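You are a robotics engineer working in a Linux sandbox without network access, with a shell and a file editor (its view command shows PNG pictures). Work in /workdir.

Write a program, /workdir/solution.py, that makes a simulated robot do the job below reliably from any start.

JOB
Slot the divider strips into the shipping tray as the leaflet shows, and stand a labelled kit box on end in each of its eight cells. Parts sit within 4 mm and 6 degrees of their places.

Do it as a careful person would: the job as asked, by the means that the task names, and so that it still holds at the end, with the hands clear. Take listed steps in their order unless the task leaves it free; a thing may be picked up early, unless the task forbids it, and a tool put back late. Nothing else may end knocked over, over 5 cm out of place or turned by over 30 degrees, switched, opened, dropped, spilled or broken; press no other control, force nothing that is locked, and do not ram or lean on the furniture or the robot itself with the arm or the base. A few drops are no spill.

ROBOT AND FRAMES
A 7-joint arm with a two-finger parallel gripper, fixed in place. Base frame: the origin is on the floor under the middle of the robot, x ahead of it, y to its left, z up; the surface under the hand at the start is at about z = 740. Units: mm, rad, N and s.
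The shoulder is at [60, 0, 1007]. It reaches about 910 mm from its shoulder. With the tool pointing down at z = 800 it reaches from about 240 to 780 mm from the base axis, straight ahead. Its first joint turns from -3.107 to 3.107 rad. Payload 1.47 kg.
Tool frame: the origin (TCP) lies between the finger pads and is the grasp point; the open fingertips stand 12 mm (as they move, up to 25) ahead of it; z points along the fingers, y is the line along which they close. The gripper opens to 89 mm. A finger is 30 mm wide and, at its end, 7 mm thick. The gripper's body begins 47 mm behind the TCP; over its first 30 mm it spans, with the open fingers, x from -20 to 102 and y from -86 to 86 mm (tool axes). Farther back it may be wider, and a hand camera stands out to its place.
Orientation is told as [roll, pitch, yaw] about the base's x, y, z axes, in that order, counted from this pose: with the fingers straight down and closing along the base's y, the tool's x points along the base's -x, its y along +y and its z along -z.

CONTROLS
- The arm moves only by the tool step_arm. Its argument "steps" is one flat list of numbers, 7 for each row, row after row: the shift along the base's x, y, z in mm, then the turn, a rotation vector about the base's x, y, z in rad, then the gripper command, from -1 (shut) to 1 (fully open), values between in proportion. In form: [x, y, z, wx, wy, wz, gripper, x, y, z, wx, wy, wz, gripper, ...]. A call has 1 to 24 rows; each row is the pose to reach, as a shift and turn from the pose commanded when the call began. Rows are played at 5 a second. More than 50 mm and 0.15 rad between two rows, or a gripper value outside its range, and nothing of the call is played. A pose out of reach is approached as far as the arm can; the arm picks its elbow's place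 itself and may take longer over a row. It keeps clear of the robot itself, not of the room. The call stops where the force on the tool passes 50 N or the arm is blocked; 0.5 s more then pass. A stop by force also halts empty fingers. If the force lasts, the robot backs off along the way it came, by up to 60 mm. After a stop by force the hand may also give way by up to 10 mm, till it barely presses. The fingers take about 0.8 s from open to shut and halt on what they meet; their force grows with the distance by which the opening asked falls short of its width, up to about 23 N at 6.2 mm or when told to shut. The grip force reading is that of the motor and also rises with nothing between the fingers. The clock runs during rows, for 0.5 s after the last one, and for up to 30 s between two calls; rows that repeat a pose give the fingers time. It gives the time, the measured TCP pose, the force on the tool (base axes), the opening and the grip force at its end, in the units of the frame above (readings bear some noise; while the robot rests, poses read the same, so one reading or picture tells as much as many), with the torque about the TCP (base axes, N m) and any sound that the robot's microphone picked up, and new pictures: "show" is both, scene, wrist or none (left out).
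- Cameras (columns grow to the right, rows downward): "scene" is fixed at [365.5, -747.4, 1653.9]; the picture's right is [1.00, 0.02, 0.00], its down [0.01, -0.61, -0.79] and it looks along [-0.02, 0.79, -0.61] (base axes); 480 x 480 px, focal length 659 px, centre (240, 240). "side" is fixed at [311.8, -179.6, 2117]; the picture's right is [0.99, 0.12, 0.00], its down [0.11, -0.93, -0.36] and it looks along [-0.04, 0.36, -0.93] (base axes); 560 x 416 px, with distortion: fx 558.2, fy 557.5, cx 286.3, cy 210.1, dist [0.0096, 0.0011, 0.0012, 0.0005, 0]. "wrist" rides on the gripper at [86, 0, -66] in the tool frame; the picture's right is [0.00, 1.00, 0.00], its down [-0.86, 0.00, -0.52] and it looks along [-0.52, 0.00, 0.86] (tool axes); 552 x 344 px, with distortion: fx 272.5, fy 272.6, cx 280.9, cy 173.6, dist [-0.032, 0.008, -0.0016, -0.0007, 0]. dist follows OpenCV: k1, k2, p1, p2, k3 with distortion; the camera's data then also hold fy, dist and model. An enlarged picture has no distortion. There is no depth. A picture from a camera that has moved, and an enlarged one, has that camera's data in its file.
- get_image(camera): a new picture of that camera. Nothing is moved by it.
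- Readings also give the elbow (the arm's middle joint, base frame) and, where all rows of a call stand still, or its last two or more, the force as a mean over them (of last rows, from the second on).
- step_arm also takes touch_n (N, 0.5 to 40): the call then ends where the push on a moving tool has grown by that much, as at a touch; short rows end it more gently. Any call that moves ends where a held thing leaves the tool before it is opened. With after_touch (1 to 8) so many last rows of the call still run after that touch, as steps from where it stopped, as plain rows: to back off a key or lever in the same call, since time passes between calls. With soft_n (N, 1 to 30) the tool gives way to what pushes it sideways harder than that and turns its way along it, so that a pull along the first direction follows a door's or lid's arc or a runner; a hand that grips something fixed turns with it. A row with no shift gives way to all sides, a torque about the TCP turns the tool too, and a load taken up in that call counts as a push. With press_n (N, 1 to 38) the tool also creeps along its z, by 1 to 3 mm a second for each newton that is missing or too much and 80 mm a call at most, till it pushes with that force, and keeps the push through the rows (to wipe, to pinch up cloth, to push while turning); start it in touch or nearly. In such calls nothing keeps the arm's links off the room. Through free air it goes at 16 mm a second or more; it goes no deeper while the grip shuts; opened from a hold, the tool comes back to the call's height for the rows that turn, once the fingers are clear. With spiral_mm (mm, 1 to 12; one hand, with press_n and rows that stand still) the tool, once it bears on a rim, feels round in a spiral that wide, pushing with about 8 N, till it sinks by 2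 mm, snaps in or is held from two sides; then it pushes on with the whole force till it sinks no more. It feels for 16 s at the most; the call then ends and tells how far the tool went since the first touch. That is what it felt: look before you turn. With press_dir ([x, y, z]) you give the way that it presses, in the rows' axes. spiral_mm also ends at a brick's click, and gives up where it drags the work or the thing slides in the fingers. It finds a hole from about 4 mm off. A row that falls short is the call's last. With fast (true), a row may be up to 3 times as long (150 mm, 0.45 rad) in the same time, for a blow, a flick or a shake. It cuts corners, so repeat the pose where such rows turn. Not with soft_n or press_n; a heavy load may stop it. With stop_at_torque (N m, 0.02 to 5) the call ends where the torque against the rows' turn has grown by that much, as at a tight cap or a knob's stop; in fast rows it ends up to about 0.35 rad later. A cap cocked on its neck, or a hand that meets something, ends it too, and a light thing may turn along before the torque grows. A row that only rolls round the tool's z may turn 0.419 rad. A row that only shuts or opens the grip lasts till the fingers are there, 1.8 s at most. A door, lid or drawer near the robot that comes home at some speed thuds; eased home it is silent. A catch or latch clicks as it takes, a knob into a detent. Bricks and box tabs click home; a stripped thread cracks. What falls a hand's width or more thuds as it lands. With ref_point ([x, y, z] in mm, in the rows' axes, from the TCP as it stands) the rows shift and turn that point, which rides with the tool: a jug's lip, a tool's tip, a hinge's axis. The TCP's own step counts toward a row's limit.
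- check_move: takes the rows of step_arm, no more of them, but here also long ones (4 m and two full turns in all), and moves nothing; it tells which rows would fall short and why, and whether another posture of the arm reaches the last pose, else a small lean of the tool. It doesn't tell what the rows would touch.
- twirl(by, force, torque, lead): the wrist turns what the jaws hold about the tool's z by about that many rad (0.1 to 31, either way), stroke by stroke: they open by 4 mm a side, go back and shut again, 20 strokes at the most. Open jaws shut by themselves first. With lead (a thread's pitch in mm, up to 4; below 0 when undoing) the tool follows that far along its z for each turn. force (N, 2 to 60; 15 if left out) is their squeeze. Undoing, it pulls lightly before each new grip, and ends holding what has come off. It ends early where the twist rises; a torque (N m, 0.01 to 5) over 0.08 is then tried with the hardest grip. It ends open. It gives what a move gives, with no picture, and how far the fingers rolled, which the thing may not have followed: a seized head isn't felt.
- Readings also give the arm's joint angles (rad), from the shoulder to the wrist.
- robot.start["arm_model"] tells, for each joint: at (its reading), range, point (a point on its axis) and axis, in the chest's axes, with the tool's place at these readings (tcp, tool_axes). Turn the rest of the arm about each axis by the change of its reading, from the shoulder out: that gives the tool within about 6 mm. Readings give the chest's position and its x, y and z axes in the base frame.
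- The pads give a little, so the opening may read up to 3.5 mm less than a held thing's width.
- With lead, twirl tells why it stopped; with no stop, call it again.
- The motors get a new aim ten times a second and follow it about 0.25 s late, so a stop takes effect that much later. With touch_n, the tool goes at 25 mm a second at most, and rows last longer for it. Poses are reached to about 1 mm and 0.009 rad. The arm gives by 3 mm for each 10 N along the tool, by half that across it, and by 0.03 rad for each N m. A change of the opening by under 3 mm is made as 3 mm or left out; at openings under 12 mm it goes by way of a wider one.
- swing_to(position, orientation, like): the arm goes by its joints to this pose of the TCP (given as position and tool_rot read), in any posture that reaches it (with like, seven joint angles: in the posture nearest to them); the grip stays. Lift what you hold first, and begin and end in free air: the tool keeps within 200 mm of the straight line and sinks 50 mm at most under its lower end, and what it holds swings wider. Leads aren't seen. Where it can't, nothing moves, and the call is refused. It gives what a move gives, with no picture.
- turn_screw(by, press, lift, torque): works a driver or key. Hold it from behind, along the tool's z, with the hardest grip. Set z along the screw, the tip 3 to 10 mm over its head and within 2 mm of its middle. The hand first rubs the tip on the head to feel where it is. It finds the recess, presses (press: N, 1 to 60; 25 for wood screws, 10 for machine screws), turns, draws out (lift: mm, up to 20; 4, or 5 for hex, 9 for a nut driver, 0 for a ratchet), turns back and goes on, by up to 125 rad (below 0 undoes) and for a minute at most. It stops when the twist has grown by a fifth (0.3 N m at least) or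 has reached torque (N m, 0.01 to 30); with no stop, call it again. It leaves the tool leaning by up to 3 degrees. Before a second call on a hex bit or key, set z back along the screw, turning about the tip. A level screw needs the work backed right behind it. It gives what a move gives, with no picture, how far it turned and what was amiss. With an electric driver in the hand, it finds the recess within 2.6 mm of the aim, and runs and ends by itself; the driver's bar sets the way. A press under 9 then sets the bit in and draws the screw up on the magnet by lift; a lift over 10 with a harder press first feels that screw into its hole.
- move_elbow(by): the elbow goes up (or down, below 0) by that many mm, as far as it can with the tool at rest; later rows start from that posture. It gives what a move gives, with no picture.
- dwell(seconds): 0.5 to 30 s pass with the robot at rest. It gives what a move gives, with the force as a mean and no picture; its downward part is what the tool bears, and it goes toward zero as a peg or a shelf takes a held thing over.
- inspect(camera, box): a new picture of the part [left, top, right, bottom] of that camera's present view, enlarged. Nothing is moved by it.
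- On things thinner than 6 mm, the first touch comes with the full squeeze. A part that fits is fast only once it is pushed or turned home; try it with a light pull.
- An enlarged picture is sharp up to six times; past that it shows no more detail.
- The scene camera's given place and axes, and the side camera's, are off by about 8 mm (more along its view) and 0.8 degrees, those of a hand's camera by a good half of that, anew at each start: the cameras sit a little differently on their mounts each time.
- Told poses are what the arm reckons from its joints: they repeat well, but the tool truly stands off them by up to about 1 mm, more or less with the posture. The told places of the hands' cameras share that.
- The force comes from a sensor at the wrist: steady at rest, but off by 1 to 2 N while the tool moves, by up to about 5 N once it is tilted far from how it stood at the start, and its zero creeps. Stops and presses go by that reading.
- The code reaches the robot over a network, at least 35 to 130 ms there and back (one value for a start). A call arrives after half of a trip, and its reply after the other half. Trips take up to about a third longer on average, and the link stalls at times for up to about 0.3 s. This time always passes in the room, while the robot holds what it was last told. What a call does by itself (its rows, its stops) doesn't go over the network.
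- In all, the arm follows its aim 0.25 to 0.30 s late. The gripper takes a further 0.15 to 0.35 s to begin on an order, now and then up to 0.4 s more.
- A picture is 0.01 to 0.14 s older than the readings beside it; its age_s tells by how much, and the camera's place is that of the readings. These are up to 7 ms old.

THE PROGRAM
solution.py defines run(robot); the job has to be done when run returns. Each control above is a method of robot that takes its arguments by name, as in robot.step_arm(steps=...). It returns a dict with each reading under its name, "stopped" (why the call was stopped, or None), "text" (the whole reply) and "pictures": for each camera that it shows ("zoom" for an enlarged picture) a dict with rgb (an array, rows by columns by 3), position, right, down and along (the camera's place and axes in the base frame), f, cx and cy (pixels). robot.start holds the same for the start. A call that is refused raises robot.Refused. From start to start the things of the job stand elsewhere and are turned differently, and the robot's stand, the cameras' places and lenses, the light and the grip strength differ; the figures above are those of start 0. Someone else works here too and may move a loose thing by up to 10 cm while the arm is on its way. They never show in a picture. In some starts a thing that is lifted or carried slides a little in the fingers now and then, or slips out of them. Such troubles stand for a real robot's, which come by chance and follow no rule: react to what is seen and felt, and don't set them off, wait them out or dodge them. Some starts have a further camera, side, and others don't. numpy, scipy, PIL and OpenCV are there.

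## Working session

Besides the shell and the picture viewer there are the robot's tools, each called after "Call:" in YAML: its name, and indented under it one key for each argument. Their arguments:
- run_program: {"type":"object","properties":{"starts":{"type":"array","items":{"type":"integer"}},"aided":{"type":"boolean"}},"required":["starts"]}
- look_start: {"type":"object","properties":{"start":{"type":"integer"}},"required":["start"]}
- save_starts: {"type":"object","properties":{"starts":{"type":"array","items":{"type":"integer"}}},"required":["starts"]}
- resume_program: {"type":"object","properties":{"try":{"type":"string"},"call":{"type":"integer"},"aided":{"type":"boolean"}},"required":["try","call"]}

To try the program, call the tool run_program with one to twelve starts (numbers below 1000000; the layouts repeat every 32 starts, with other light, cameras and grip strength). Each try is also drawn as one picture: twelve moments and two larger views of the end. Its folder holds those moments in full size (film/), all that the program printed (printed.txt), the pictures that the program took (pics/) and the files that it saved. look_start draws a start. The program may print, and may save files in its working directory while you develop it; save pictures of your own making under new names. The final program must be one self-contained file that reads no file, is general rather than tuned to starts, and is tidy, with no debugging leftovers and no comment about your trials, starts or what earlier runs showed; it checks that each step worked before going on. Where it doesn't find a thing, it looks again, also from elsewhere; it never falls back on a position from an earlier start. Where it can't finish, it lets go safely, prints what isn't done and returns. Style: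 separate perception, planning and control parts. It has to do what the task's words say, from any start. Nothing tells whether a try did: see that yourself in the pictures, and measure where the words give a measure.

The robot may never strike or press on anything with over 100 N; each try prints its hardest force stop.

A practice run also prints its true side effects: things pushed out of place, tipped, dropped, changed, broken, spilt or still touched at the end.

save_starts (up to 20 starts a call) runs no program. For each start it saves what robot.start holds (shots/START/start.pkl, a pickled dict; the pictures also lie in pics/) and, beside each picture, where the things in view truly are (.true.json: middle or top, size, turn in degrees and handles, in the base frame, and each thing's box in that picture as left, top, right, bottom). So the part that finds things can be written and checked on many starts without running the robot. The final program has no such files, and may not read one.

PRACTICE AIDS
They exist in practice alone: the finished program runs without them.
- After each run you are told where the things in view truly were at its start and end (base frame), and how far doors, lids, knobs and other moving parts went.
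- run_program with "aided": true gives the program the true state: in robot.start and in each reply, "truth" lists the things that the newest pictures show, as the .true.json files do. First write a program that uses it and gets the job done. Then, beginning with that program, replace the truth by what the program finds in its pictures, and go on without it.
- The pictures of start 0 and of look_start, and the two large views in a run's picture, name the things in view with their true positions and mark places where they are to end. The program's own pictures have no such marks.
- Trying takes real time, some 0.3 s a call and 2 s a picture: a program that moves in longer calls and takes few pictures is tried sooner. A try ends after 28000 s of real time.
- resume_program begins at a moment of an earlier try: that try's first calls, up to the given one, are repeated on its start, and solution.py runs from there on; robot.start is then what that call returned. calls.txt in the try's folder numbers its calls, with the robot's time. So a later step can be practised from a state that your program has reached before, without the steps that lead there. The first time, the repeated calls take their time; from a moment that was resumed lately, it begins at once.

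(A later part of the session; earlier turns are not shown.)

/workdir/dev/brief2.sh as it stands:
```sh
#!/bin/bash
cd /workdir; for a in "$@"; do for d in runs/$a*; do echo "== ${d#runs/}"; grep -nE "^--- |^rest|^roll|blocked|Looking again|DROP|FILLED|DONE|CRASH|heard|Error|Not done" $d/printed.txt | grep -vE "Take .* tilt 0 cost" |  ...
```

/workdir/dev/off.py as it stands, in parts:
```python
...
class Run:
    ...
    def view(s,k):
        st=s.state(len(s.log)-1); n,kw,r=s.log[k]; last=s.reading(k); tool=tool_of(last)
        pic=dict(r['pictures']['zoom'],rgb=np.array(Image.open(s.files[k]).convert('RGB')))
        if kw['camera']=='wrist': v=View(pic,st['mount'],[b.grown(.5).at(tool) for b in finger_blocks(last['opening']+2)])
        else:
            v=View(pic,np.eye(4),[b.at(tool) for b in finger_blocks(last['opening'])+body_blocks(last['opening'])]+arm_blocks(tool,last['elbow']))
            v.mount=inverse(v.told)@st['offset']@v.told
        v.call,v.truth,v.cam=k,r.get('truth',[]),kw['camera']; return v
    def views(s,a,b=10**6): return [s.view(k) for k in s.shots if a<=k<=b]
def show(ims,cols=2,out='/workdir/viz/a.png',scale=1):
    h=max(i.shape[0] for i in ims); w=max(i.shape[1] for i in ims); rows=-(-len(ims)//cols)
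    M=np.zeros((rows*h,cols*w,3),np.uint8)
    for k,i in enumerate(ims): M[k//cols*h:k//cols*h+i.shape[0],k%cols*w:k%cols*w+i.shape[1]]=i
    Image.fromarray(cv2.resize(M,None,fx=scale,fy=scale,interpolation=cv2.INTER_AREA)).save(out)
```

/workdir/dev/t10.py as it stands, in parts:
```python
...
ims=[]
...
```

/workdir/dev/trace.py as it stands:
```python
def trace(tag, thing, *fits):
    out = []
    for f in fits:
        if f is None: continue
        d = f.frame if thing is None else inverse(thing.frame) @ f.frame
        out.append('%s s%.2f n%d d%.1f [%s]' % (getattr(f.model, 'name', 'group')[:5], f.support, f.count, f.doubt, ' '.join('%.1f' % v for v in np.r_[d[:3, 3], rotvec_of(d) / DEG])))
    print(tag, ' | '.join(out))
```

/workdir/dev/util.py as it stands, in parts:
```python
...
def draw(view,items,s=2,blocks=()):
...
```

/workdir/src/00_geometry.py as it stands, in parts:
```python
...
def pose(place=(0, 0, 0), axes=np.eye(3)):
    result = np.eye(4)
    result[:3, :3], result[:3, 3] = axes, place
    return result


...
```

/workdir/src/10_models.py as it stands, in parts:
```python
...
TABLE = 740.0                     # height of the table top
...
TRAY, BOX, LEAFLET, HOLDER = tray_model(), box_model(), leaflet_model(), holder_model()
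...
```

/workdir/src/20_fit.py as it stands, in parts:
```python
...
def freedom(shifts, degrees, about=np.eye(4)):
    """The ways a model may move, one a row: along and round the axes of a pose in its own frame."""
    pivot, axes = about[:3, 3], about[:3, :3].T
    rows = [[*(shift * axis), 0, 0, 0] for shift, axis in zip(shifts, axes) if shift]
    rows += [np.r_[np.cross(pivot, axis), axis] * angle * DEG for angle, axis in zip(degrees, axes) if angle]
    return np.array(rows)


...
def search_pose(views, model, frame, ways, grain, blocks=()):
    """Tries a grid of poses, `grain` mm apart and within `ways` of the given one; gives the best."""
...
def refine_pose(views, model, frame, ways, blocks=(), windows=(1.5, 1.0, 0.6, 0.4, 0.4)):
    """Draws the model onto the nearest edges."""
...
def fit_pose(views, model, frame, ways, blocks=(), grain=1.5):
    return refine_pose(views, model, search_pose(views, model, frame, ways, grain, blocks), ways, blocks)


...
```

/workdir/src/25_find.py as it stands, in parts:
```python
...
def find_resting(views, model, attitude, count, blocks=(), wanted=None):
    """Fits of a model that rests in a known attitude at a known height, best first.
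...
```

Call:
run_program:
  starts: [128,129,130,131,132,133,134,135,136,137]
  aided: true

```text
start 128: the program ran to its end; ended at 676 s after 405 calls; force stops 0; side effects: none; picture: runs/066_start128/film.png
truly, at the start (base frame, mm): shipping tray middle [355.0, 355.0, 775.0], turned -45.0 degrees; white divider strip middle [497.0, 24.0, 789.0], turned -26.0 degrees; beige divider strip middle [523.0, 78.0, 789.0], turned -26.0 degrees; beige divider strip middle [549.0, 132.0, 789.0], turned -26.0 degrees; beige divider strip middle [575.0, 186.0, 789.0], turned -26.0 degrees; labelled kit box middle [132.0, 364.0, 815.0], turned -38.0 degrees; labelled kit box middle [184.0, 471.0, 815.0], turned -47.0 degrees; labelled kit box middle [233.0, 534.0, 815.0], turned -44.0 degrees; labelled kit box middle [325.0, 629.0, 815.0], turned -72.0 degrees; labelled kit box middle [13.0, 532.0, 815.0], turned -51.0 degrees; labelled kit box middle [53.0, 587.0, 815.0], turned -47.0 degrees; labelled kit box middle [125.0, 631.0, 815.0], turned -59.0 degrees; labelled kit box middle [210.0, 713.0, 815.0], turned -64.0 degrees; leaflet middle [637.0, 411.0, 873.0], turned -44.0 degrees
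truly, at the end (base frame, mm): shipping tray middle [356.0, 355.0, 775.0], turned -45.0 degrees; white divider strip middle [356.0, 355.0, 791.0], turned 45.0 degrees; beige divider strip middle [320.0, 319.0, 791.0], turned 136.0 degrees; beige divider strip middle [356.0, 355.0, 791.0], turned 136.0 degrees; beige divider strip middle [391.0, 391.0, 791.0], turned 136.0 degrees; labelled kit box middle [447.0, 371.0, 820.0], turned -44.0 degrees; labelled kit box middle [337.0, 412.0, 820.0], turned -44.0 degrees; labelled kit box middle [371.0, 446.0, 820.0], turned -44.0 degrees; labelled kit box middle [263.0, 340.0, 820.0], turned -44.0 degrees; labelled kit box middle [379.0, 300.0, 820.0], turned -45.0 degrees; labelled kit box middle [411.0, 334.0, 820.0], turned -44.0 degrees; labelled kit box middle [300.0, 375.0, 820.0], turned -44.0 degrees; labelled kit box middle [342.0, 264.0, 820.0], turned -44.0 degrees; leaflet middle [637.0, 411.0, 873.0], turned -44.0 degrees

start 129: the program ran to its end; ended at 662 s after 427 calls; force stops 0; side effects: none; picture: runs/066_start129/film.png
truly, at the start (base frame, mm): shipping tray middle [438.0, 432.0, 775.0], turned -43.0 degrees; white divider strip middle [562.0, 180.0, 789.0], turned -53.0 degrees; beige divider strip middle [610.0, 216.0, 789.0], turned -53.0 degrees; beige divider strip middle [658.0, 252.0, 789.0], turned -53.0 degrees; beige divider strip middle [706.0, 288.0, 789.0], turned -53.0 degrees; labelled kit box middle [190.0, 453.0, 815.0], turned -32.0 degrees; labelled kit box middle [237.0, 540.0, 815.0], turned -37.0 degrees; labelled kit box middle [290.0, 606.0, 815.0], turned -35.0 degrees; labelled kit box middle [390.0, 672.0, 815.0], turned -47.0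 degrees; labelled kit box middle [74.0, 579.0, 815.0], turned 43.0 degrees; labelled kit box middle [119.0, 665.0, 815.0], turned -47.0 degrees; labelled kit box middle [188.0, 685.0, 815.0], turned -50.0 degrees; labelled kit box middle [246.0, 739.0, 815.0], turned -66.0 degrees; strip holder middle [634.0, 234.0, 751.0], turned -53.0 degrees
truly, at the end (base frame, mm): shipping tray middle [438.0, 432.0, 775.0], turned -43.0 degrees; white divider strip middle [439.0, 433.0, 791.0], turned 47.0 degrees; beige divider strip middle [439.0, 432.0, 791.0], turned 137.0 degrees; beige divider strip middle [473.0, 469.0, 791.0], turned 137.0 degrees; beige divider strip middle [404.0, 396.0, 791.0], turned -43.0 degrees; labelled kit box middle [382.0, 451.0, 820.0], turned -43.0 degrees; labelled kit box middle [416.0, 487.0, 820.0], turned -43.0 degrees; labelled kit box middle [450.0, 524.0, 820.0], turned -43.0 degrees; labelled kit box middle [427.0, 341.0, 820.0], turned -45.0 degrees; labelled kit box middle [497.0, 415.0, 820.0], turned -44.0 degrees; labelled kit box middle [529.0, 451.0, 820.0], turned -43.0 degrees; labelled kit box middle [348.0, 415.0, 820.0], turned -43.0 degrees; labelled kit box middle [461.0, 378.0, 820.0], turned -42.0 degrees

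start 130: the program ran to its end; ended at 705 s after 456 calls; force stops 0; side effects: none; picture: runs/066_start130/film.png
truly, at the start (base frame, mm): shipping tray middle [390.0, 395.0, 775.0], turned -43.0 degrees; white divider strip middle [525.0, 53.0, 789.0], turned -34.0 degrees; beige divider strip middle [558.0, 103.0, 789.0], turned -34.0 degrees; beige divider strip middle [591.0, 153.0, 789.0], turned -34.0 degrees; beige divider strip middle [624.0, 203.0, 789.0], turned -34.0 degrees; labelled kit box middle [151.0, 404.0, 815.0], turned -62.0 degrees; labelled kit box middle [190.0, 477.0, 815.0], turned -55.0 degrees; labelled kit box middle [244.0, 540.0, 815.0], turned -23.0 degrees; labelled kit box middle [328.0, 627.0, 815.0], turned -17.0 degrees; labelled kit box middle [42.0, 538.0, 815.0], turned -26.0 degrees; labelled kit box middle [101.0, 611.0, 815.0], turned -54.0 degrees; labelled kit box middle [160.0, 654.0, 815.0], turned -46.0 degrees; labelled kit box middle [267.0, 763.0, 815.0], turned -23.0 degrees
truly, at the end (base frame, mm): shipping tray middle [391.0, 395.0, 775.0], turned -43.0 degrees; white divider strip middle [391.0, 395.0, 791.0], turned 47.0 degrees; beige divider strip middle [357.0, 358.0, 791.0], turned 137.0 degrees; beige divider strip middle [391.0, 395.0, 791.0], turned 137.0 degrees; beige divider strip middle [426.0, 432.0, 791.0], turned 137.0 degrees; labelled kit box middle [445.0, 376.0, 820.0], turned -43.0 degrees; labelled kit box middle [370.0, 451.0, 820.0], turned -43.0 degrees; labelled kit box middle [404.0, 487.0, 820.0], turned -43.0 degrees; labelled kit box middle [333.0, 413.0, 820.0], turned -43.0 degrees; labelled kit box middle [413.0, 340.0, 820.0], turned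 -43.0 degrees; labelled kit box middle [482.0, 413.0, 820.0], turned -43.0 degrees; labelled kit box middle [303.0, 377.0, 820.0], turned -44.0 degrees; labelled kit box middle [379.0, 304.0, 820.0], turned -43.0 degrees; leaflet middle [642.0, 477.0, 873.0], turned -44.0 degrees

start 131: the program ran to its end; ended at 664 s after 424 calls; force stops 0; side effects: none; picture: runs/066_start131/film.png
truly, at the start (base frame, mm): shipping tray middle [482.0, 255.0, 775.0], turned -29.0 degrees; white divider strip middle [624.0, 14.0, 789.0], turned -51.0 degrees; beige divider strip middle [671.0, 52.0, 789.0], turned -51.0 degrees; beige divider strip middle [718.0, 89.0, 789.0], turned -51.0 degrees; beige divider strip middle [764.0, 127.0, 789.0], turned -51.0 degrees; labelled kit box middle [255.0, 332.0, 815.0], turned -35.0 degrees; labelled kit box middle [295.0, 399.0, 815.0], turned -45.0 degrees; labelled kit box middle [360.0, 440.0, 815.0], turned -47.0 degrees; labelled kit box middle [444.0, 516.0, 815.0], turned -34.0 degrees; labelled kit box middle [126.0, 463.0, 815.0], turned -32.0 degrees; labelled kit box middle [229.0, 502.0, 815.0], turned -45.0 degrees; labelled kit box middle [284.0, 553.0, 815.0], turned -43.0 degrees; labelled kit box middle [398.0, 677.0, 815.0], turned -62.0 degrees
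truly, at the end (base frame, mm): shipping tray middle [484.0, 256.0, 775.0], turned -28.0 degrees; white divider strip middle [484.0, 256.0, 791.0], turned 62.0 degrees; beige divider strip middle [460.0, 212.0, 791.0], turned -28.0 degrees; beige divider strip middle [507.0, 300.0, 791.0], turned -28.0 degrees; beige divider strip middle [484.0, 256.0, 791.0], turned 152.0 degrees; labelled kit box middle [448.0, 304.0, 820.0], turned -30.0 degrees; labelled kit box middle [472.0, 348.0, 820.0], turned -28.0 degrees; labelled kit box middle [424.0, 259.0, 820.0], turned -29.0 degrees; labelled kit box middle [542.0, 254.0, 820.0], turned -28.0 degrees; labelled kit box middle [517.0, 209.0, 820.0], turned -29.0 degrees; labelled kit box middle [400.0, 215.0, 820.0], turned -29.0 degrees; labelled kit box middle [567.0, 297.0, 820.0], turned -28.0 degrees; labelled kit box middle [495.0, 165.0, 820.0], turned -30.0 degrees; leaflet middle [774.0, 331.0, 873.0], turned -44.0 degrees

start 132: the program ran to its end; ended at 682 s after 445 calls; force stops 0; side effects: none; picture: runs/066_start132/film.png
truly, at the start (base frame, mm): shipping tray middle [470.0, 316.0, 775.0], turned -42.0 degrees; white divider strip middle [591.0, 72.0, 789.0], turned -56.0 degrees; beige divider strip middle [640.0, 106.0, 789.0], turned -56.0 degrees; beige divider strip middle [690.0, 139.0, 789.0], turned -56.0 degrees; beige divider strip middle [739.0, 173.0, 789.0], turned -56.0 degrees; labelled kit box middle [267.0, 412.0, 815.0], turned -43.0 degrees; labelled kit box middle [330.0, 449.0, 815.0], turned -32.0 degrees; labelled kit box middle [378.0, 503.0, 815.0], turned -42.0 degrees; labelled kit box middle [460.0, 586.0, 815.0], turned -55.0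 degrees; labelled kit box middle [144.0, 526.0, 815.0], turned -27.0 degrees; labelled kit box middle [204.0, 575.0, 815.0], turned -51.0 degrees; labelled kit box middle [280.0, 644.0, 815.0], turned -46.0 degrees; labelled kit box middle [354.0, 683.0, 815.0], turned 141.0 degrees
truly, at the end (base frame, mm): shipping tray middle [471.0, 317.0, 775.0], turned -42.0 degrees; white divider strip middle [471.0, 317.0, 791.0], turned 48.0 degrees; beige divider strip middle [471.0, 317.0, 791.0], turned -42.0 degrees; beige divider strip middle [505.0, 354.0, 791.0], turned -42.0 degrees; beige divider strip middle [438.0, 280.0, 791.0], turned 138.0 degrees; labelled kit box middle [415.0, 332.0, 820.0], turned -43.0 degrees; labelled kit box middle [483.0, 409.0, 820.0], turned -42.0 degrees; labelled kit box middle [450.0, 373.0, 820.0], turned -42.0 degrees; labelled kit box middle [494.0, 263.0, 820.0], turned -42.0 degrees; labelled kit box middle [528.0, 299.0, 820.0], turned -42.0 degrees; labelled kit box middle [382.0, 296.0, 820.0], turned -42.0 degrees; labelled kit box middle [562.0, 337.0, 820.0], turned -42.0 degrees; labelled kit box middle [459.0, 228.0, 820.0], turned -42.0 degrees

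start 133: the program ran to its end; ended at 634 s after 379 calls; force stops 0; side effects: none; picture: runs/066_start133/film.png
truly, at the start (base frame, mm): shipping tray middle [475.0, 311.0, 775.0], turned -52.0 degrees; white divider strip middle [647.0, 4.0, 789.0], turned -23.0 degrees; beige divider strip middle [671.0, 59.0, 789.0], turned -23.0 degrees; beige divider strip middle [695.0, 114.0, 789.0], turned -23.0 degrees; beige divider strip middle [718.0, 169.0, 789.0], turned -23.0 degrees; labelled kit box middle [225.0, 351.0, 815.0], turned -33.0 degrees; labelled kit box middle [293.0, 419.0, 815.0], turned -32.0 degrees; labelled kit box middle [344.0, 481.0, 815.0], turned -50.0 degrees; labelled kit box middle [398.0, 530.0, 815.0], turned -30.0 degrees; labelled kit box middle [144.0, 455.0, 815.0], turned -54.0 degrees; labelled kit box middle [207.0, 502.0, 815.0], turned -38.0 degrees; labelled kit box middle [217.0, 622.0, 815.0], turned -44.0 degrees; labelled kit box middle [395.0, 669.0, 815.0], turned -67.0 degrees; strip holder middle [683.0, 86.0, 751.0], turned -23.0 degrees
truly, at the end (base frame, mm): shipping tray middle [474.0, 312.0, 775.0], turned -51.0 degrees; white divider strip middle [475.0, 312.0, 791.0], turned 39.0 degrees; beige divider strip middle [435.0, 281.0, 791.0], turned -51.0 degrees; beige divider strip middle [513.0, 343.0, 791.0], turned -51.0 degrees; beige divider strip middle [474.0, 312.0, 791.0], turned -51.0 degrees; labelled kit box middle [566.0, 317.0, 820.0], turned -51.0 degrees; labelled kit box middle [421.0, 338.0, 820.0], turned -51.0 degrees; labelled kit box middle [500.0, 400.0, 820.0], turned -51.0 degrees; labelled kit box middle [461.0, 371.0, 820.0], turned -51.0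 degrees; labelled kit box middle [489.0, 254.0, 820.0], turned -52.0 degrees; labelled kit box middle [381.0, 306.0, 820.0], turned -52.0 degrees; labelled kit box middle [527.0, 285.0, 820.0], turned -52.0 degrees; labelled kit box middle [449.0, 223.0, 820.0], turned -53.0 degrees; leaflet middle [720.0, 409.0, 873.0], turned -45.0 degrees

start 134: the program ran to its end; ended at 1779 s after 842 calls; force stops 0; side effects: none; picture: runs/066_start134/film.png
truly, at the start (base frame, mm): shipping tray middle [536.0, 257.0, 775.0], turned -47.0 degrees; white divider strip middle [607.0, -2.0, 789.0], turned -67.0 degrees; beige divider strip middle [662.0, 22.0, 789.0], turned -67.0 degrees; beige divider strip middle [717.0, 45.0, 789.0], turned -67.0 degrees; beige divider strip middle [772.0, 69.0, 789.0], turned -67.0 degrees; labelled kit box middle [299.0, 322.0, 815.0], turned -40.0 degrees; labelled kit box middle [362.0, 365.0, 815.0], turned -41.0 degrees; labelled kit box middle [409.0, 429.0, 815.0], turned -43.0 degrees; labelled kit box middle [558.0, 485.0, 815.0], turned -59.0 degrees; labelled kit box middle [167.0, 399.0, 815.0], turned -51.0 degrees; labelled kit box middle [232.0, 457.0, 815.0], turned -32.0 degrees; labelled kit box middle [292.0, 531.0, 815.0], turned -60.0 degrees; labelled kit box middle [394.0, 620.0, 815.0], turned 18.0 degrees; strip holder middle [689.0, 34.0, 751.0], turned -67.0 degrees
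truly, at the end (base frame, mm): shipping tray middle [536.0, 257.0, 775.0], turned -47.0 degrees; white divider strip middle [559.0, 320.0, 799.0], turned 113.0 degrees; beige divider strip middle [662.0, 22.0, 789.0], turned -67.0 degrees; beige divider strip middle [717.0, 46.0, 789.0], turned -67.0 degrees; beige divider strip middle [773.0, 69.0, 789.0], turned -67.0 degrees; labelled kit box middle [299.0, 322.0, 815.0], turned -40.0 degrees; labelled kit box middle [362.0, 365.0, 815.0], turned -41.0 degrees; labelled kit box middle [409.0, 429.0, 815.0], turned -43.0 degrees; labelled kit box middle [558.0, 485.0, 815.0], turned -59.0 degrees; labelled kit box middle [167.0, 399.0, 815.0], turned -51.0 degrees; labelled kit box middle [232.0, 457.0, 815.0], turned -32.0 degrees; labelled kit box middle [292.0, 531.0, 815.0], turned -60.0 degrees; labelled kit box middle [394.0, 620.0, 815.0], turned 18.0 degrees

start 135: the program ran to its end; ended at 798 s after 502 calls; force stops 0; side effects: none; picture: runs/066_start135/film.png
truly, at the start (base frame, mm): shipping tray middle [450.0, 303.0, 775.0], turned -46.0 degrees; white divider strip middle [593.0, 3.0, 789.0], turned -51.0 degrees; beige divider strip middle [640.0, 41.0, 789.0], turned -51.0 degrees; beige divider strip middle [686.0, 79.0, 789.0], turned -51.0 degrees; beige divider strip middle [733.0, 116.0, 789.0], turned -51.0 degrees; labelled kit box middle [211.0, 355.0, 815.0], turned -45.0 degrees; labelled kit box middle [264.0, 432.0, 815.0], turned -44.0 degrees; labelled kit box middle [337.0, 460.0, 815.0], turned -36.0 degrees; labelled kit box middle [423.0, 574.0, 815.0], turned -31.0 degrees; labelled kit box middle [115.0, 465.0, 815.0], turned -26.0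 degrees; labelled kit box middle [188.0, 527.0, 815.0], turned -45.0 degrees; labelled kit box middle [253.0, 596.0, 815.0], turned -52.0 degrees; labelled kit box middle [346.0, 683.0, 815.0], turned 45.0 degrees; strip holder middle [663.0, 60.0, 751.0], turned -51.0 degrees; leaflet middle [711.0, 399.0, 873.0], turned -45.0 degrees
truly, at the end (base frame, mm): shipping tray middle [451.0, 305.0, 775.0], turned -48.0 degrees; white divider strip middle [451.0, 306.0, 791.0], turned -138.0 degrees; beige divider strip middle [451.0, 305.0, 791.0], turned -47.0 degrees; beige divider strip middle [488.0, 339.0, 791.0], turned -48.0 degrees; beige divider strip middle [414.0, 272.0, 791.0], turned -47.0 degrees; labelled kit box middle [504.0, 281.0, 820.0], turned -47.0 degrees; labelled kit box middle [433.0, 361.0, 820.0], turned -48.0 degrees; labelled kit box middle [471.0, 395.0, 820.0], turned -47.0 degrees; labelled kit box middle [542.0, 316.0, 820.0], turned -48.0 degrees; labelled kit box middle [469.0, 251.0, 820.0], turned -48.0 degrees; labelled kit box middle [358.0, 295.0, 820.0], turned -48.0 degrees; labelled kit box middle [397.0, 328.0, 820.0], turned -48.0 degrees; labelled kit box middle [434.0, 215.0, 820.0], turned -48.0 degrees; leaflet middle [711.0, 399.0, 873.0], turned -45.0 degrees

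start 136: the program ran to its end; ended at 659 s after 426 calls; force stops 0; side effects: none; picture: runs/066_start136/film.png
truly, at the start (base frame, mm): shipping tray middle [537.0, 337.0, 775.0], turned -44.0 degrees; white divider strip middle [597.0, 57.0, 789.0], turned -55.0 degrees; beige divider strip middle [646.0, 91.0, 789.0], turned -55.0 degrees; beige divider strip middle [695.0, 125.0, 789.0], turned -55.0 degrees; beige divider strip middle [745.0, 159.0, 789.0], turned -55.0 degrees; labelled kit box middle [279.0, 360.0, 815.0], turned -49.0 degrees; labelled kit box middle [346.0, 411.0, 815.0], turned -32.0 degrees; labelled kit box middle [406.0, 478.0, 815.0], turned -34.0 degrees; labelled kit box middle [475.0, 563.0, 815.0], turned -19.0 degrees; labelled kit box middle [192.0, 487.0, 815.0], turned -58.0 degrees; labelled kit box middle [234.0, 558.0, 815.0], turned -47.0 degrees; labelled kit box middle [297.0, 594.0, 815.0], turned -51.0 degrees; labelled kit box middle [442.0, 708.0, 815.0], turned -76.0 degrees
truly, at the end (base frame, mm): shipping tray middle [538.0, 336.0, 775.0], turned -44.0 degrees; white divider strip middle [539.0, 335.0, 791.0], turned 46.0 degrees; beige divider strip middle [503.0, 300.0, 791.0], turned -45.0 degrees; beige divider strip middle [538.0, 335.0, 791.0], turned -44.0 degrees; beige divider strip middle [573.0, 372.0, 791.0], turned 136.0 degrees; labelled kit box middle [629.0, 352.0, 820.0], turned -44.0 degrees; labelled kit box middle [517.0, 390.0, 820.0], turned -44.0 degrees; labelled kit box middle [552.0, 427.0, 820.0], turned -44.0 degrees; labelled kit box middle [483.0, 355.0, 820.0], turned -45.0 degrees; labelled kit box middle [559.0, 281.0, 820.0], turned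 -45.0 degrees; labelled kit box middle [594.0, 316.0, 820.0], turned -44.0 degrees; labelled kit box middle [450.0, 319.0, 820.0], turned -45.0 degrees; labelled kit box middle [524.0, 244.0, 820.0], turned -44.0 degrees

start 137: the program ran to its end; ended at 768 s after 472 calls; force stops 0; side effects: none; picture: runs/066_start137/film.png
truly, at the start (base frame, mm): shipping tray middle [495.0, 270.0, 775.0], turned -47.0 degrees; white divider strip middle [647.0, -30.0, 789.0], turned -15.0 degrees; beige divider strip middle [663.0, 28.0, 789.0], turned -15.0 degrees; beige divider strip middle [678.0, 85.0, 789.0], turned -15.0 degrees; beige divider strip middle [694.0, 143.0, 789.0], turned -15.0 degrees; labelled kit box middle [233.0, 321.0, 815.0], turned -38.0 degrees; labelled kit box middle [333.0, 390.0, 815.0], turned -42.0 degrees; labelled kit box middle [378.0, 457.0, 815.0], turned -49.0 degrees; labelled kit box middle [476.0, 538.0, 815.0], turned -55.0 degrees; labelled kit box middle [153.0, 443.0, 815.0], turned -20.0 degrees; labelled kit box middle [213.0, 502.0, 815.0], turned -51.0 degrees; labelled kit box middle [322.0, 569.0, 815.0], turned -28.0 degrees; labelled kit box middle [378.0, 677.0, 815.0], turned 160.0 degrees; strip holder middle [670.0, 57.0, 751.0], turned -15.0 degrees
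truly, at the end (base frame, mm): shipping tray middle [496.0, 269.0, 775.0], turned -47.0 degrees; white divider strip middle [496.0, 270.0, 791.0], turned 43.0 degrees; beige divider strip middle [459.0, 235.0, 791.0], turned -47.0 degrees; beige divider strip middle [496.0, 269.0, 791.0], turned -47.0 degrees; beige divider strip middle [532.0, 303.0, 791.0], turned -47.0 degrees; labelled kit box middle [551.0, 247.0, 820.0], turned -48.0 degrees; labelled kit box middle [478.0, 326.0, 820.0], turned -47.0 degrees; labelled kit box middle [514.0, 360.0, 820.0], turned -47.0 degrees; labelled kit box middle [405.0, 259.0, 820.0], turned -47.0 degrees; labelled kit box middle [515.0, 214.0, 820.0], turned -47.0 degrees; labelled kit box middle [587.0, 282.0, 820.0], turned -47.0 degrees; labelled kit box middle [442.0, 291.0, 820.0], turned -49.0 degrees; labelled kit box middle [479.0, 181.0, 820.0], turned -47.0 degrees; leaflet middle [739.0, 381.0, 873.0], turned -47.0 degrees
```

```bash
cd /workdir && cp -r src keep/src_066; dev/brief2.sh 066; grep -n -B6 -A1 -m1 "Looking again" runs/066_start134/printed.txt | cut -c1-170; python3 - <<'E'
exec(open('/workdir/dev/off.py').read())
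R=Run('066_start134')
ks=[k for k in R.shots if R.log[k][1]['camera']=='wrist' and k>36][:4]
print(ks); show([R.view(k).rgb.astype(np.uint8) for k in ks],2,scale=0.8)
E
```

```text
== 066_start128
425:DONE
== 066_start129
354:rest [195.44 638.29 740.  ] tilt 0 lean 20 
406:rest [240.14 622.47 740.  ] tilt 0 lean 11 
448:DONE
== 066_start130
429:rest [218.91 620.97 740.  ] tilt 0 lean 11 
472:DONE
== 066_start131
403:rest [348.54 576.79 740.  ] tilt 0 lean 24 
445:DONE
== 066_start132
423:rest [357.13 585.15 740.  ] tilt 0 lean 6 
465:DONE
== 066_start133
401:DONE
== 066_start134
74:Looking again: the tray isn't where it was.
111:Looking again: the tray wasn't found.
145:Looking again: the tray wasn't found.
181:Looking again: the tray wasn't found.
215:Looking again: the tray wasn't found.
250:Looking again: the tray wasn't found.
284:Looking again: the tray wasn't found.
318:Looking again: the tray wasn't found.
351:Looking again: the tray wasn't found.
385:Looking again: the tray wasn't found.
420:Looking again: the tray wasn't found.
454:Looking again: the tray wasn't found.
489:Looking again: the tray wasn't found.
522:Looking again: the tray wasn't found.
525:NOT DONE
== 066_start135
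50:Looking again: the arm stopped in row 6: the held thing left the tool; the commanded pose is now the measured one.
532:DONE
== 066_start136
405:rest [293.49 609.14 740.  ] tilt 0 lean 28 
448:DONE
== 066_start137
283:Looking again: the kit box wasn't made out in the fingers.
284:rest [404.37 506.31 740.  ] tilt 0 lean 1 
491:DONE
68-confirm tray s0.36 n232 d0.1 [-7.2 -1.8 0.0 0.0 0.0 -0.1]
69-  #74 t177 [561.7, 243.3, 1139.8] [-0.03, 0.021, 2.306] [-0.1, -0.4, 0.2] 4.0 
70-  #75 t179 [580.3, 203.4, 1140.1] [0.003, -0.003, 2.073] [0.1, -0.5, 0.2] 4.0 
71-  #77 t183 [604.8, 296.9, 1139.4] [0.002, 0.089, -2.641] [-0.3, -0.5, 0.0] 4.0 
72-  #79 t187 [511.6, 325.9, 1140.2] [-0.002, -0.005, -1.077] [0.0, -0.5, 0.4] 4.0 
73-find tray tray s0.47 n502 d0.2 [0.4 1.6 0.0 0.0 0.0 -0.0]
74:Looking again: the tray isn't where it was.
75-  #81 t202 [511.9, 326.0, 886.4] [-0.004, -0.003, -1.077] [0.2, -0.6, 0.2] 4.0 row 8: the force on the tool changed by as much a
[38, 40, 42, 46]
```

View /workdir/viz/a.png

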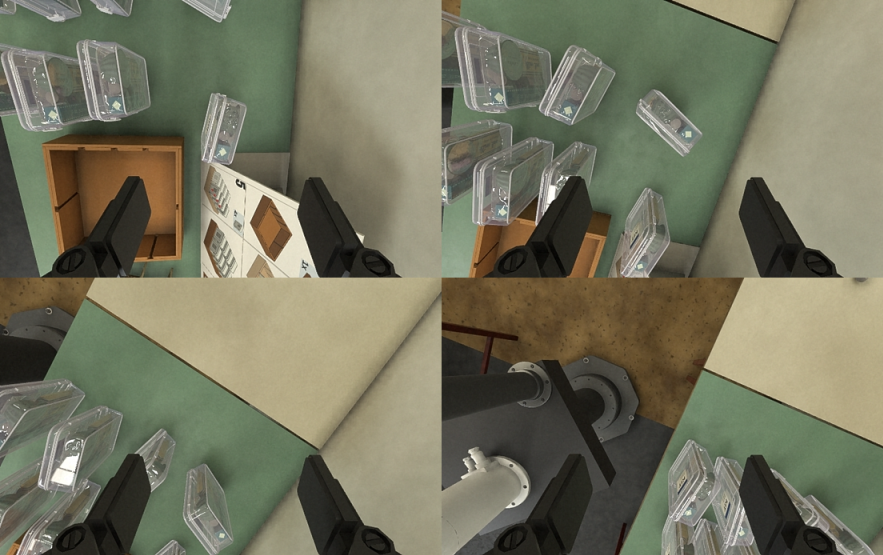

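```bash
cd /workdir && head -73 runs/066_start134/printed.txt | grep -v "^  #" | cut -c1-260; for d in runs/066*; do grep -hE "^first tray|^mount|^fixed camera" $d/printed.txt | head -3| cut -c1-100 | tr '\n' ' '; echo; done
```

```text
first tray tray s0.76 n292 d0.2 [549.5 266.5 747.4 0.0 0.0 42.5]
mount [-1.52  2.39  5.69] [ 0.5  -0.3  -0.05] tray [545.89 264.76 739.8 ] 
at place white s0.10 n136 d0.6 [2.0 -8.1 -7.3 -0.1 -1.4 -0.1]
at place beige s0.18 n240 d0.5 [-3.2 7.8 11.3 0.3 -0.6 -0.3]
at place beige s0.11 n149 d0.6 [-3.8 8.0 -0.8 0.2 0.9 -0.1]
at place beige s0.11 n156 d0.6 [-7.9 3.0 -1.7 -0.2 0.8 -2.1]
at place kit b s0.08 n154 d1.1 [8.4 -8.0 -9.8 0.4 -0.5 -1.3]
at place kit b s0.09 n172 d1.0 [3.6 3.6 -1.0 0.3 -0.2 -0.0]
at place kit b s0.07 n127 d1.0 [3.7 0.3 8.4 0.1 -0.2 1.9]
at place kit b s0.16 n233 d1.0 [-8.5 -9.6 4.4 -0.7 -0.2 -1.7]
at place kit b s0.07 n142 d1.3 [7.3 -9.2 -9.9 -0.3 -0.6 0.6]
at place kit b s0.06 n110 d1.1 [6.2 -7.6 8.3 -0.5 -0.0 -2.4]
at place kit b s0.07 n124 d1.0 [6.2 1.3 10.2 -0.2 0.1 0.0]
at place kit b s0.12 n185 d1.2 [2.2 -4.6 1.3 0.3 -1.6 -0.1]
fixture 
confirm white s0.61 n780 d0.2 [-7.1 -0.2 0.0 0.0 0.0 -0.1]
confirm beige s0.61 n625 d0.2 [-0.1 -0.0 0.0 0.0 0.0 0.0]
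confirm beige s0.57 n560 d0.2 [-0.6 -0.1 0.0 0.0 0.0 0.0]
fixture 
fixed camera group s0.56 n1236 d2.3 [10.9 24.9 -12.1 1.1 -2.3 0.4]
stock [('kit b', 394.0, 615.0, 0), ('white', 603.0, 8.0, 0), ('beige', 656.0, 29.0, 0), ('beige', 707.0, 50.0, 0)] 
find tray tray s0.39 n1375 d0.1 [26.3 0.0 0.2 0.0 0.0 -0.1]
find tray tray s0.34 n1622 d0.1 [26.3 0.1 0.2 0.0 0.0 -0.1]
--- place 0 Take [603.41   8.16 789.  ] tilt 0 cost 0 open 20.0 depth None lean 0 
confirm white s0.92 n265 d0.2 [2.5 -0.6 0.0 0.0 0.0 0.2]
gone? beige s0.73 n187 d0.1 [0.7 -3.2 0.0 0.0 0.0 0.0]
confirm white s0.77 n79 d0.4 [-0.9 0.8 -1.1 -0.1 0.0 -0.0]
hold white s0.78 n298 d0.3 [-0.3 -0.6 -0.8 -1.3 0.9 0.3] | white s0.76 n292 d0.3 [-0.1 -0.5 -0.8 -1.2 0.8 0.3]
hold white s0.75 n271 d0.2 [0.5 -0.4 5.4 0.1 1.5 0.1] | white s0.78 n283 d0.1 [4.1 -0.3 5.3 -0.1 0.2 -0.3]
confirm tray s0.36 n232 d0.1 [-7.2 -1.8 0.0 0.0 0.0 -0.1]
find tray tray s0.47 n502 d0.2 [0.4 1.6 0.0 0.0 0.0 -0.0]
first tray tray s0.97 n330 d0.2 [350.4 361.0 734.7 0.0 0.0 -45.1] mount [-1.7   5.32 -2.36] [-0.19 -0.34 -0.29] tray [354.09 354.85 739.88]  fixed camera group s0.83 n3008 d0.7 [24.1 2.1 -3.8 0.5 -0.9 -0.1] 
first tray tray s0.86 n342 d0.2 [438.1 436.7 730.6 0.0 0.0 136.9] mount [-2.06  2.63 -7.56] [-0.39 -0.21 -0.09] tray [438.66 432.36 739.83]  fixed camera group s0.83 n4908 d0.6 [-10.9 -4.2 -1.6 -0.0 0.3 0.0] 
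first tray tray s1.00 n396 d0.1 [387.5 397.8 742.6 0.0 0.0 136.9] mount [0.02 2.2  3.45] [-0.21 -0.16  0.29] tray [390.13 394.53 739.85]  fixed camera group s0.77 n4428 d0.6 [16.9 -10.6 -13.1 -0.3 -0.8 0.2] 
first tray tray s0.91 n315 d0.2 [480.4 256.3 744.5 0.0 0.0 -28.5] mount [ 1.84 -1.57  4.27] [-0.35 -0.2   0.13] tray [482.   254.83 739.98]  fixed camera group s0.80 n4102 d0.8 [5.2 -43.8 -17.7 -1.0 -0.2 0.2] 
first tray tray s1.00 n376 d0.2 [473.3 313.3 742.2 0.0 0.0 138.4] mount [-2.48 -3.35  1.37] [-0.03  0.4   0.28] tray [471.01 315.76 739.88]  fixed camera group s0.86 n4078 d0.7 [-1.8 -28.2 12.9 -0.3 0.2 0.4] 
first tray tray s1.00 n395 d0.2 [474.1 311.8 741.7 0.0 0.0 -52.0] mount [ 0.5  -0.43  1.88] [-0.16  0.07 -0.04] tray [475.64 311.29 739.92]  fixed camera group s0.82 n4883 d0.6 [-3.1 -35.6 -4.4 -0.8 0.3 0.1] 
first tray tray s0.76 n292 d0.2 [549.5 266.5 747.4 0.0 0.0 42.5] mount [-1.52  2.39  5.69] [ 0.5  -0.3  -0.05] tray [545.89 264.76 739.8 ]  fixed camera group s0.56 n1236 d2.3 [10.9 24.9 -12.1 1.1 -2.3 0.4] 
first tray tray s1.00 n349 d0.2 [451.3 306.9 737.9 0.0 0.0 -46.7] mount [-1.41  6.36  0.12] [ 0.48 -0.25 -0.28] tray [450.11 302.44 739.92]  fixed camera group s0.83 n4751 d0.5 [27.3 -11.7 -4.2 -0.4 -0.4 -0.0] 
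first tray tray s0.96 n380 d0.2 [536.3 335.8 740.7 0.0 0.0 135.6] mount [-1.38  2.36  1.6 ] [0.24 0.4  0.01] tray [537.33 336.5  740.14]  fixed camera group s0.81 n3753 d0.7 [-25.0 31.5 10.9 0.9 0.5 -0.1] 
first tray tray s0.95 n375 d0.2 [500.4 266.7 736.8 0.0 0.0 -47.3] mount [ 0.15 -3.33 -3.86] [ 0.26 -0.46  0.01] tray [494.43 269.84 739.88]  fixed camera group s0.84 n4640 d0.6 [8.7 27.4 -0.4 0.9 -0.4 0.0] 
```

```bash
cd /workdir && cat > dev/t23.py <<'E'
exec(open('/workdir/dev/off.py').read())
R=Run(sys.argv[1]); V=R.views(0,40); V=[v for v in V if v.cam=='wrist'][:11]
for v in V: v.mount=np.eye(4)
fits = [fit for view in V[:7] for fit in find_resting([view], TRAY, pose(TABLE * Z), 3)]
fits = [fit_pose([fit.matches[0][0]], TRAY, fit.frame, freedom((8, 8, 18), (0, 0, 1)), grain=2.0) for fit in fits if fit.matches]
for f in sorted(fits,key=lambda f:-f.merit)[:6]: trace(str(f.matches[0][0].call),None,f)
tray=max(fits,key=lambda f:f.merit).frame; ims=[]
for view in V:
    rough = search_pose([view], TRAY, tray, freedom((16, 16, 12), (0, 0, 2)), 2.0)
    fit = refine_pose([view], TRAY, rough, freedom((9, 9, 9), (1, 1, 2)))
    if fit.count>30: trace(str(view.call),None,fit); ims.append(draw(view,[(TRAY,fit)],1))
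show(ims,2)
E
python3 dev/t23.py 066_start134
```

```text
10 tray s0.76 n292 d0.2 [549.5 266.5 747.4 0.0 0.0 42.5]
10 tray s0.76 n292 d0.2 [549.5 266.5 747.4 -0.0 -0.0 -137.5]
8 tray s0.76 n256 d0.5 [522.3 257.6 745.3 0.0 0.0 42.3]
8 tray s0.76 n256 d0.5 [522.3 257.6 745.3 -0.0 -0.0 -137.7]
10 tray s0.68 n269 d0.2 [529.4 248.1 747.5 0.0 0.0 42.4]
12 tray s1.00 n151 d1.1 [538.2 255.1 724.4 0.0 0.0 -47.6]
6 tray s0.44 n41 d10.4 [572.5 262.0 761.0 -0.1 0.3 41.9]
8 tray s0.64 n254 d0.5 [542.3 276.3 745.8 -0.0 -0.7 42.7]
10 tray s0.76 n292 d0.4 [549.8 266.5 747.4 -0.2 -0.5 42.5]
12 tray s0.94 n144 d1.7 [550.4 255.2 735.4 0.6 -0.2 42.4]
18 tray s0.76 n287 d0.5 [544.5 268.5 744.9 0.4 -0.1 42.5]
20 tray s0.72 n287 d0.3 [548.8 266.9 745.3 0.5 -0.2 42.3]
23 tray s0.68 n271 d0.4 [550.6 264.8 744.8 -0.4 -0.2 42.5]
25 tray s0.71 n277 d0.4 [544.7 262.2 741.5 0.8 0.6 42.4]
```

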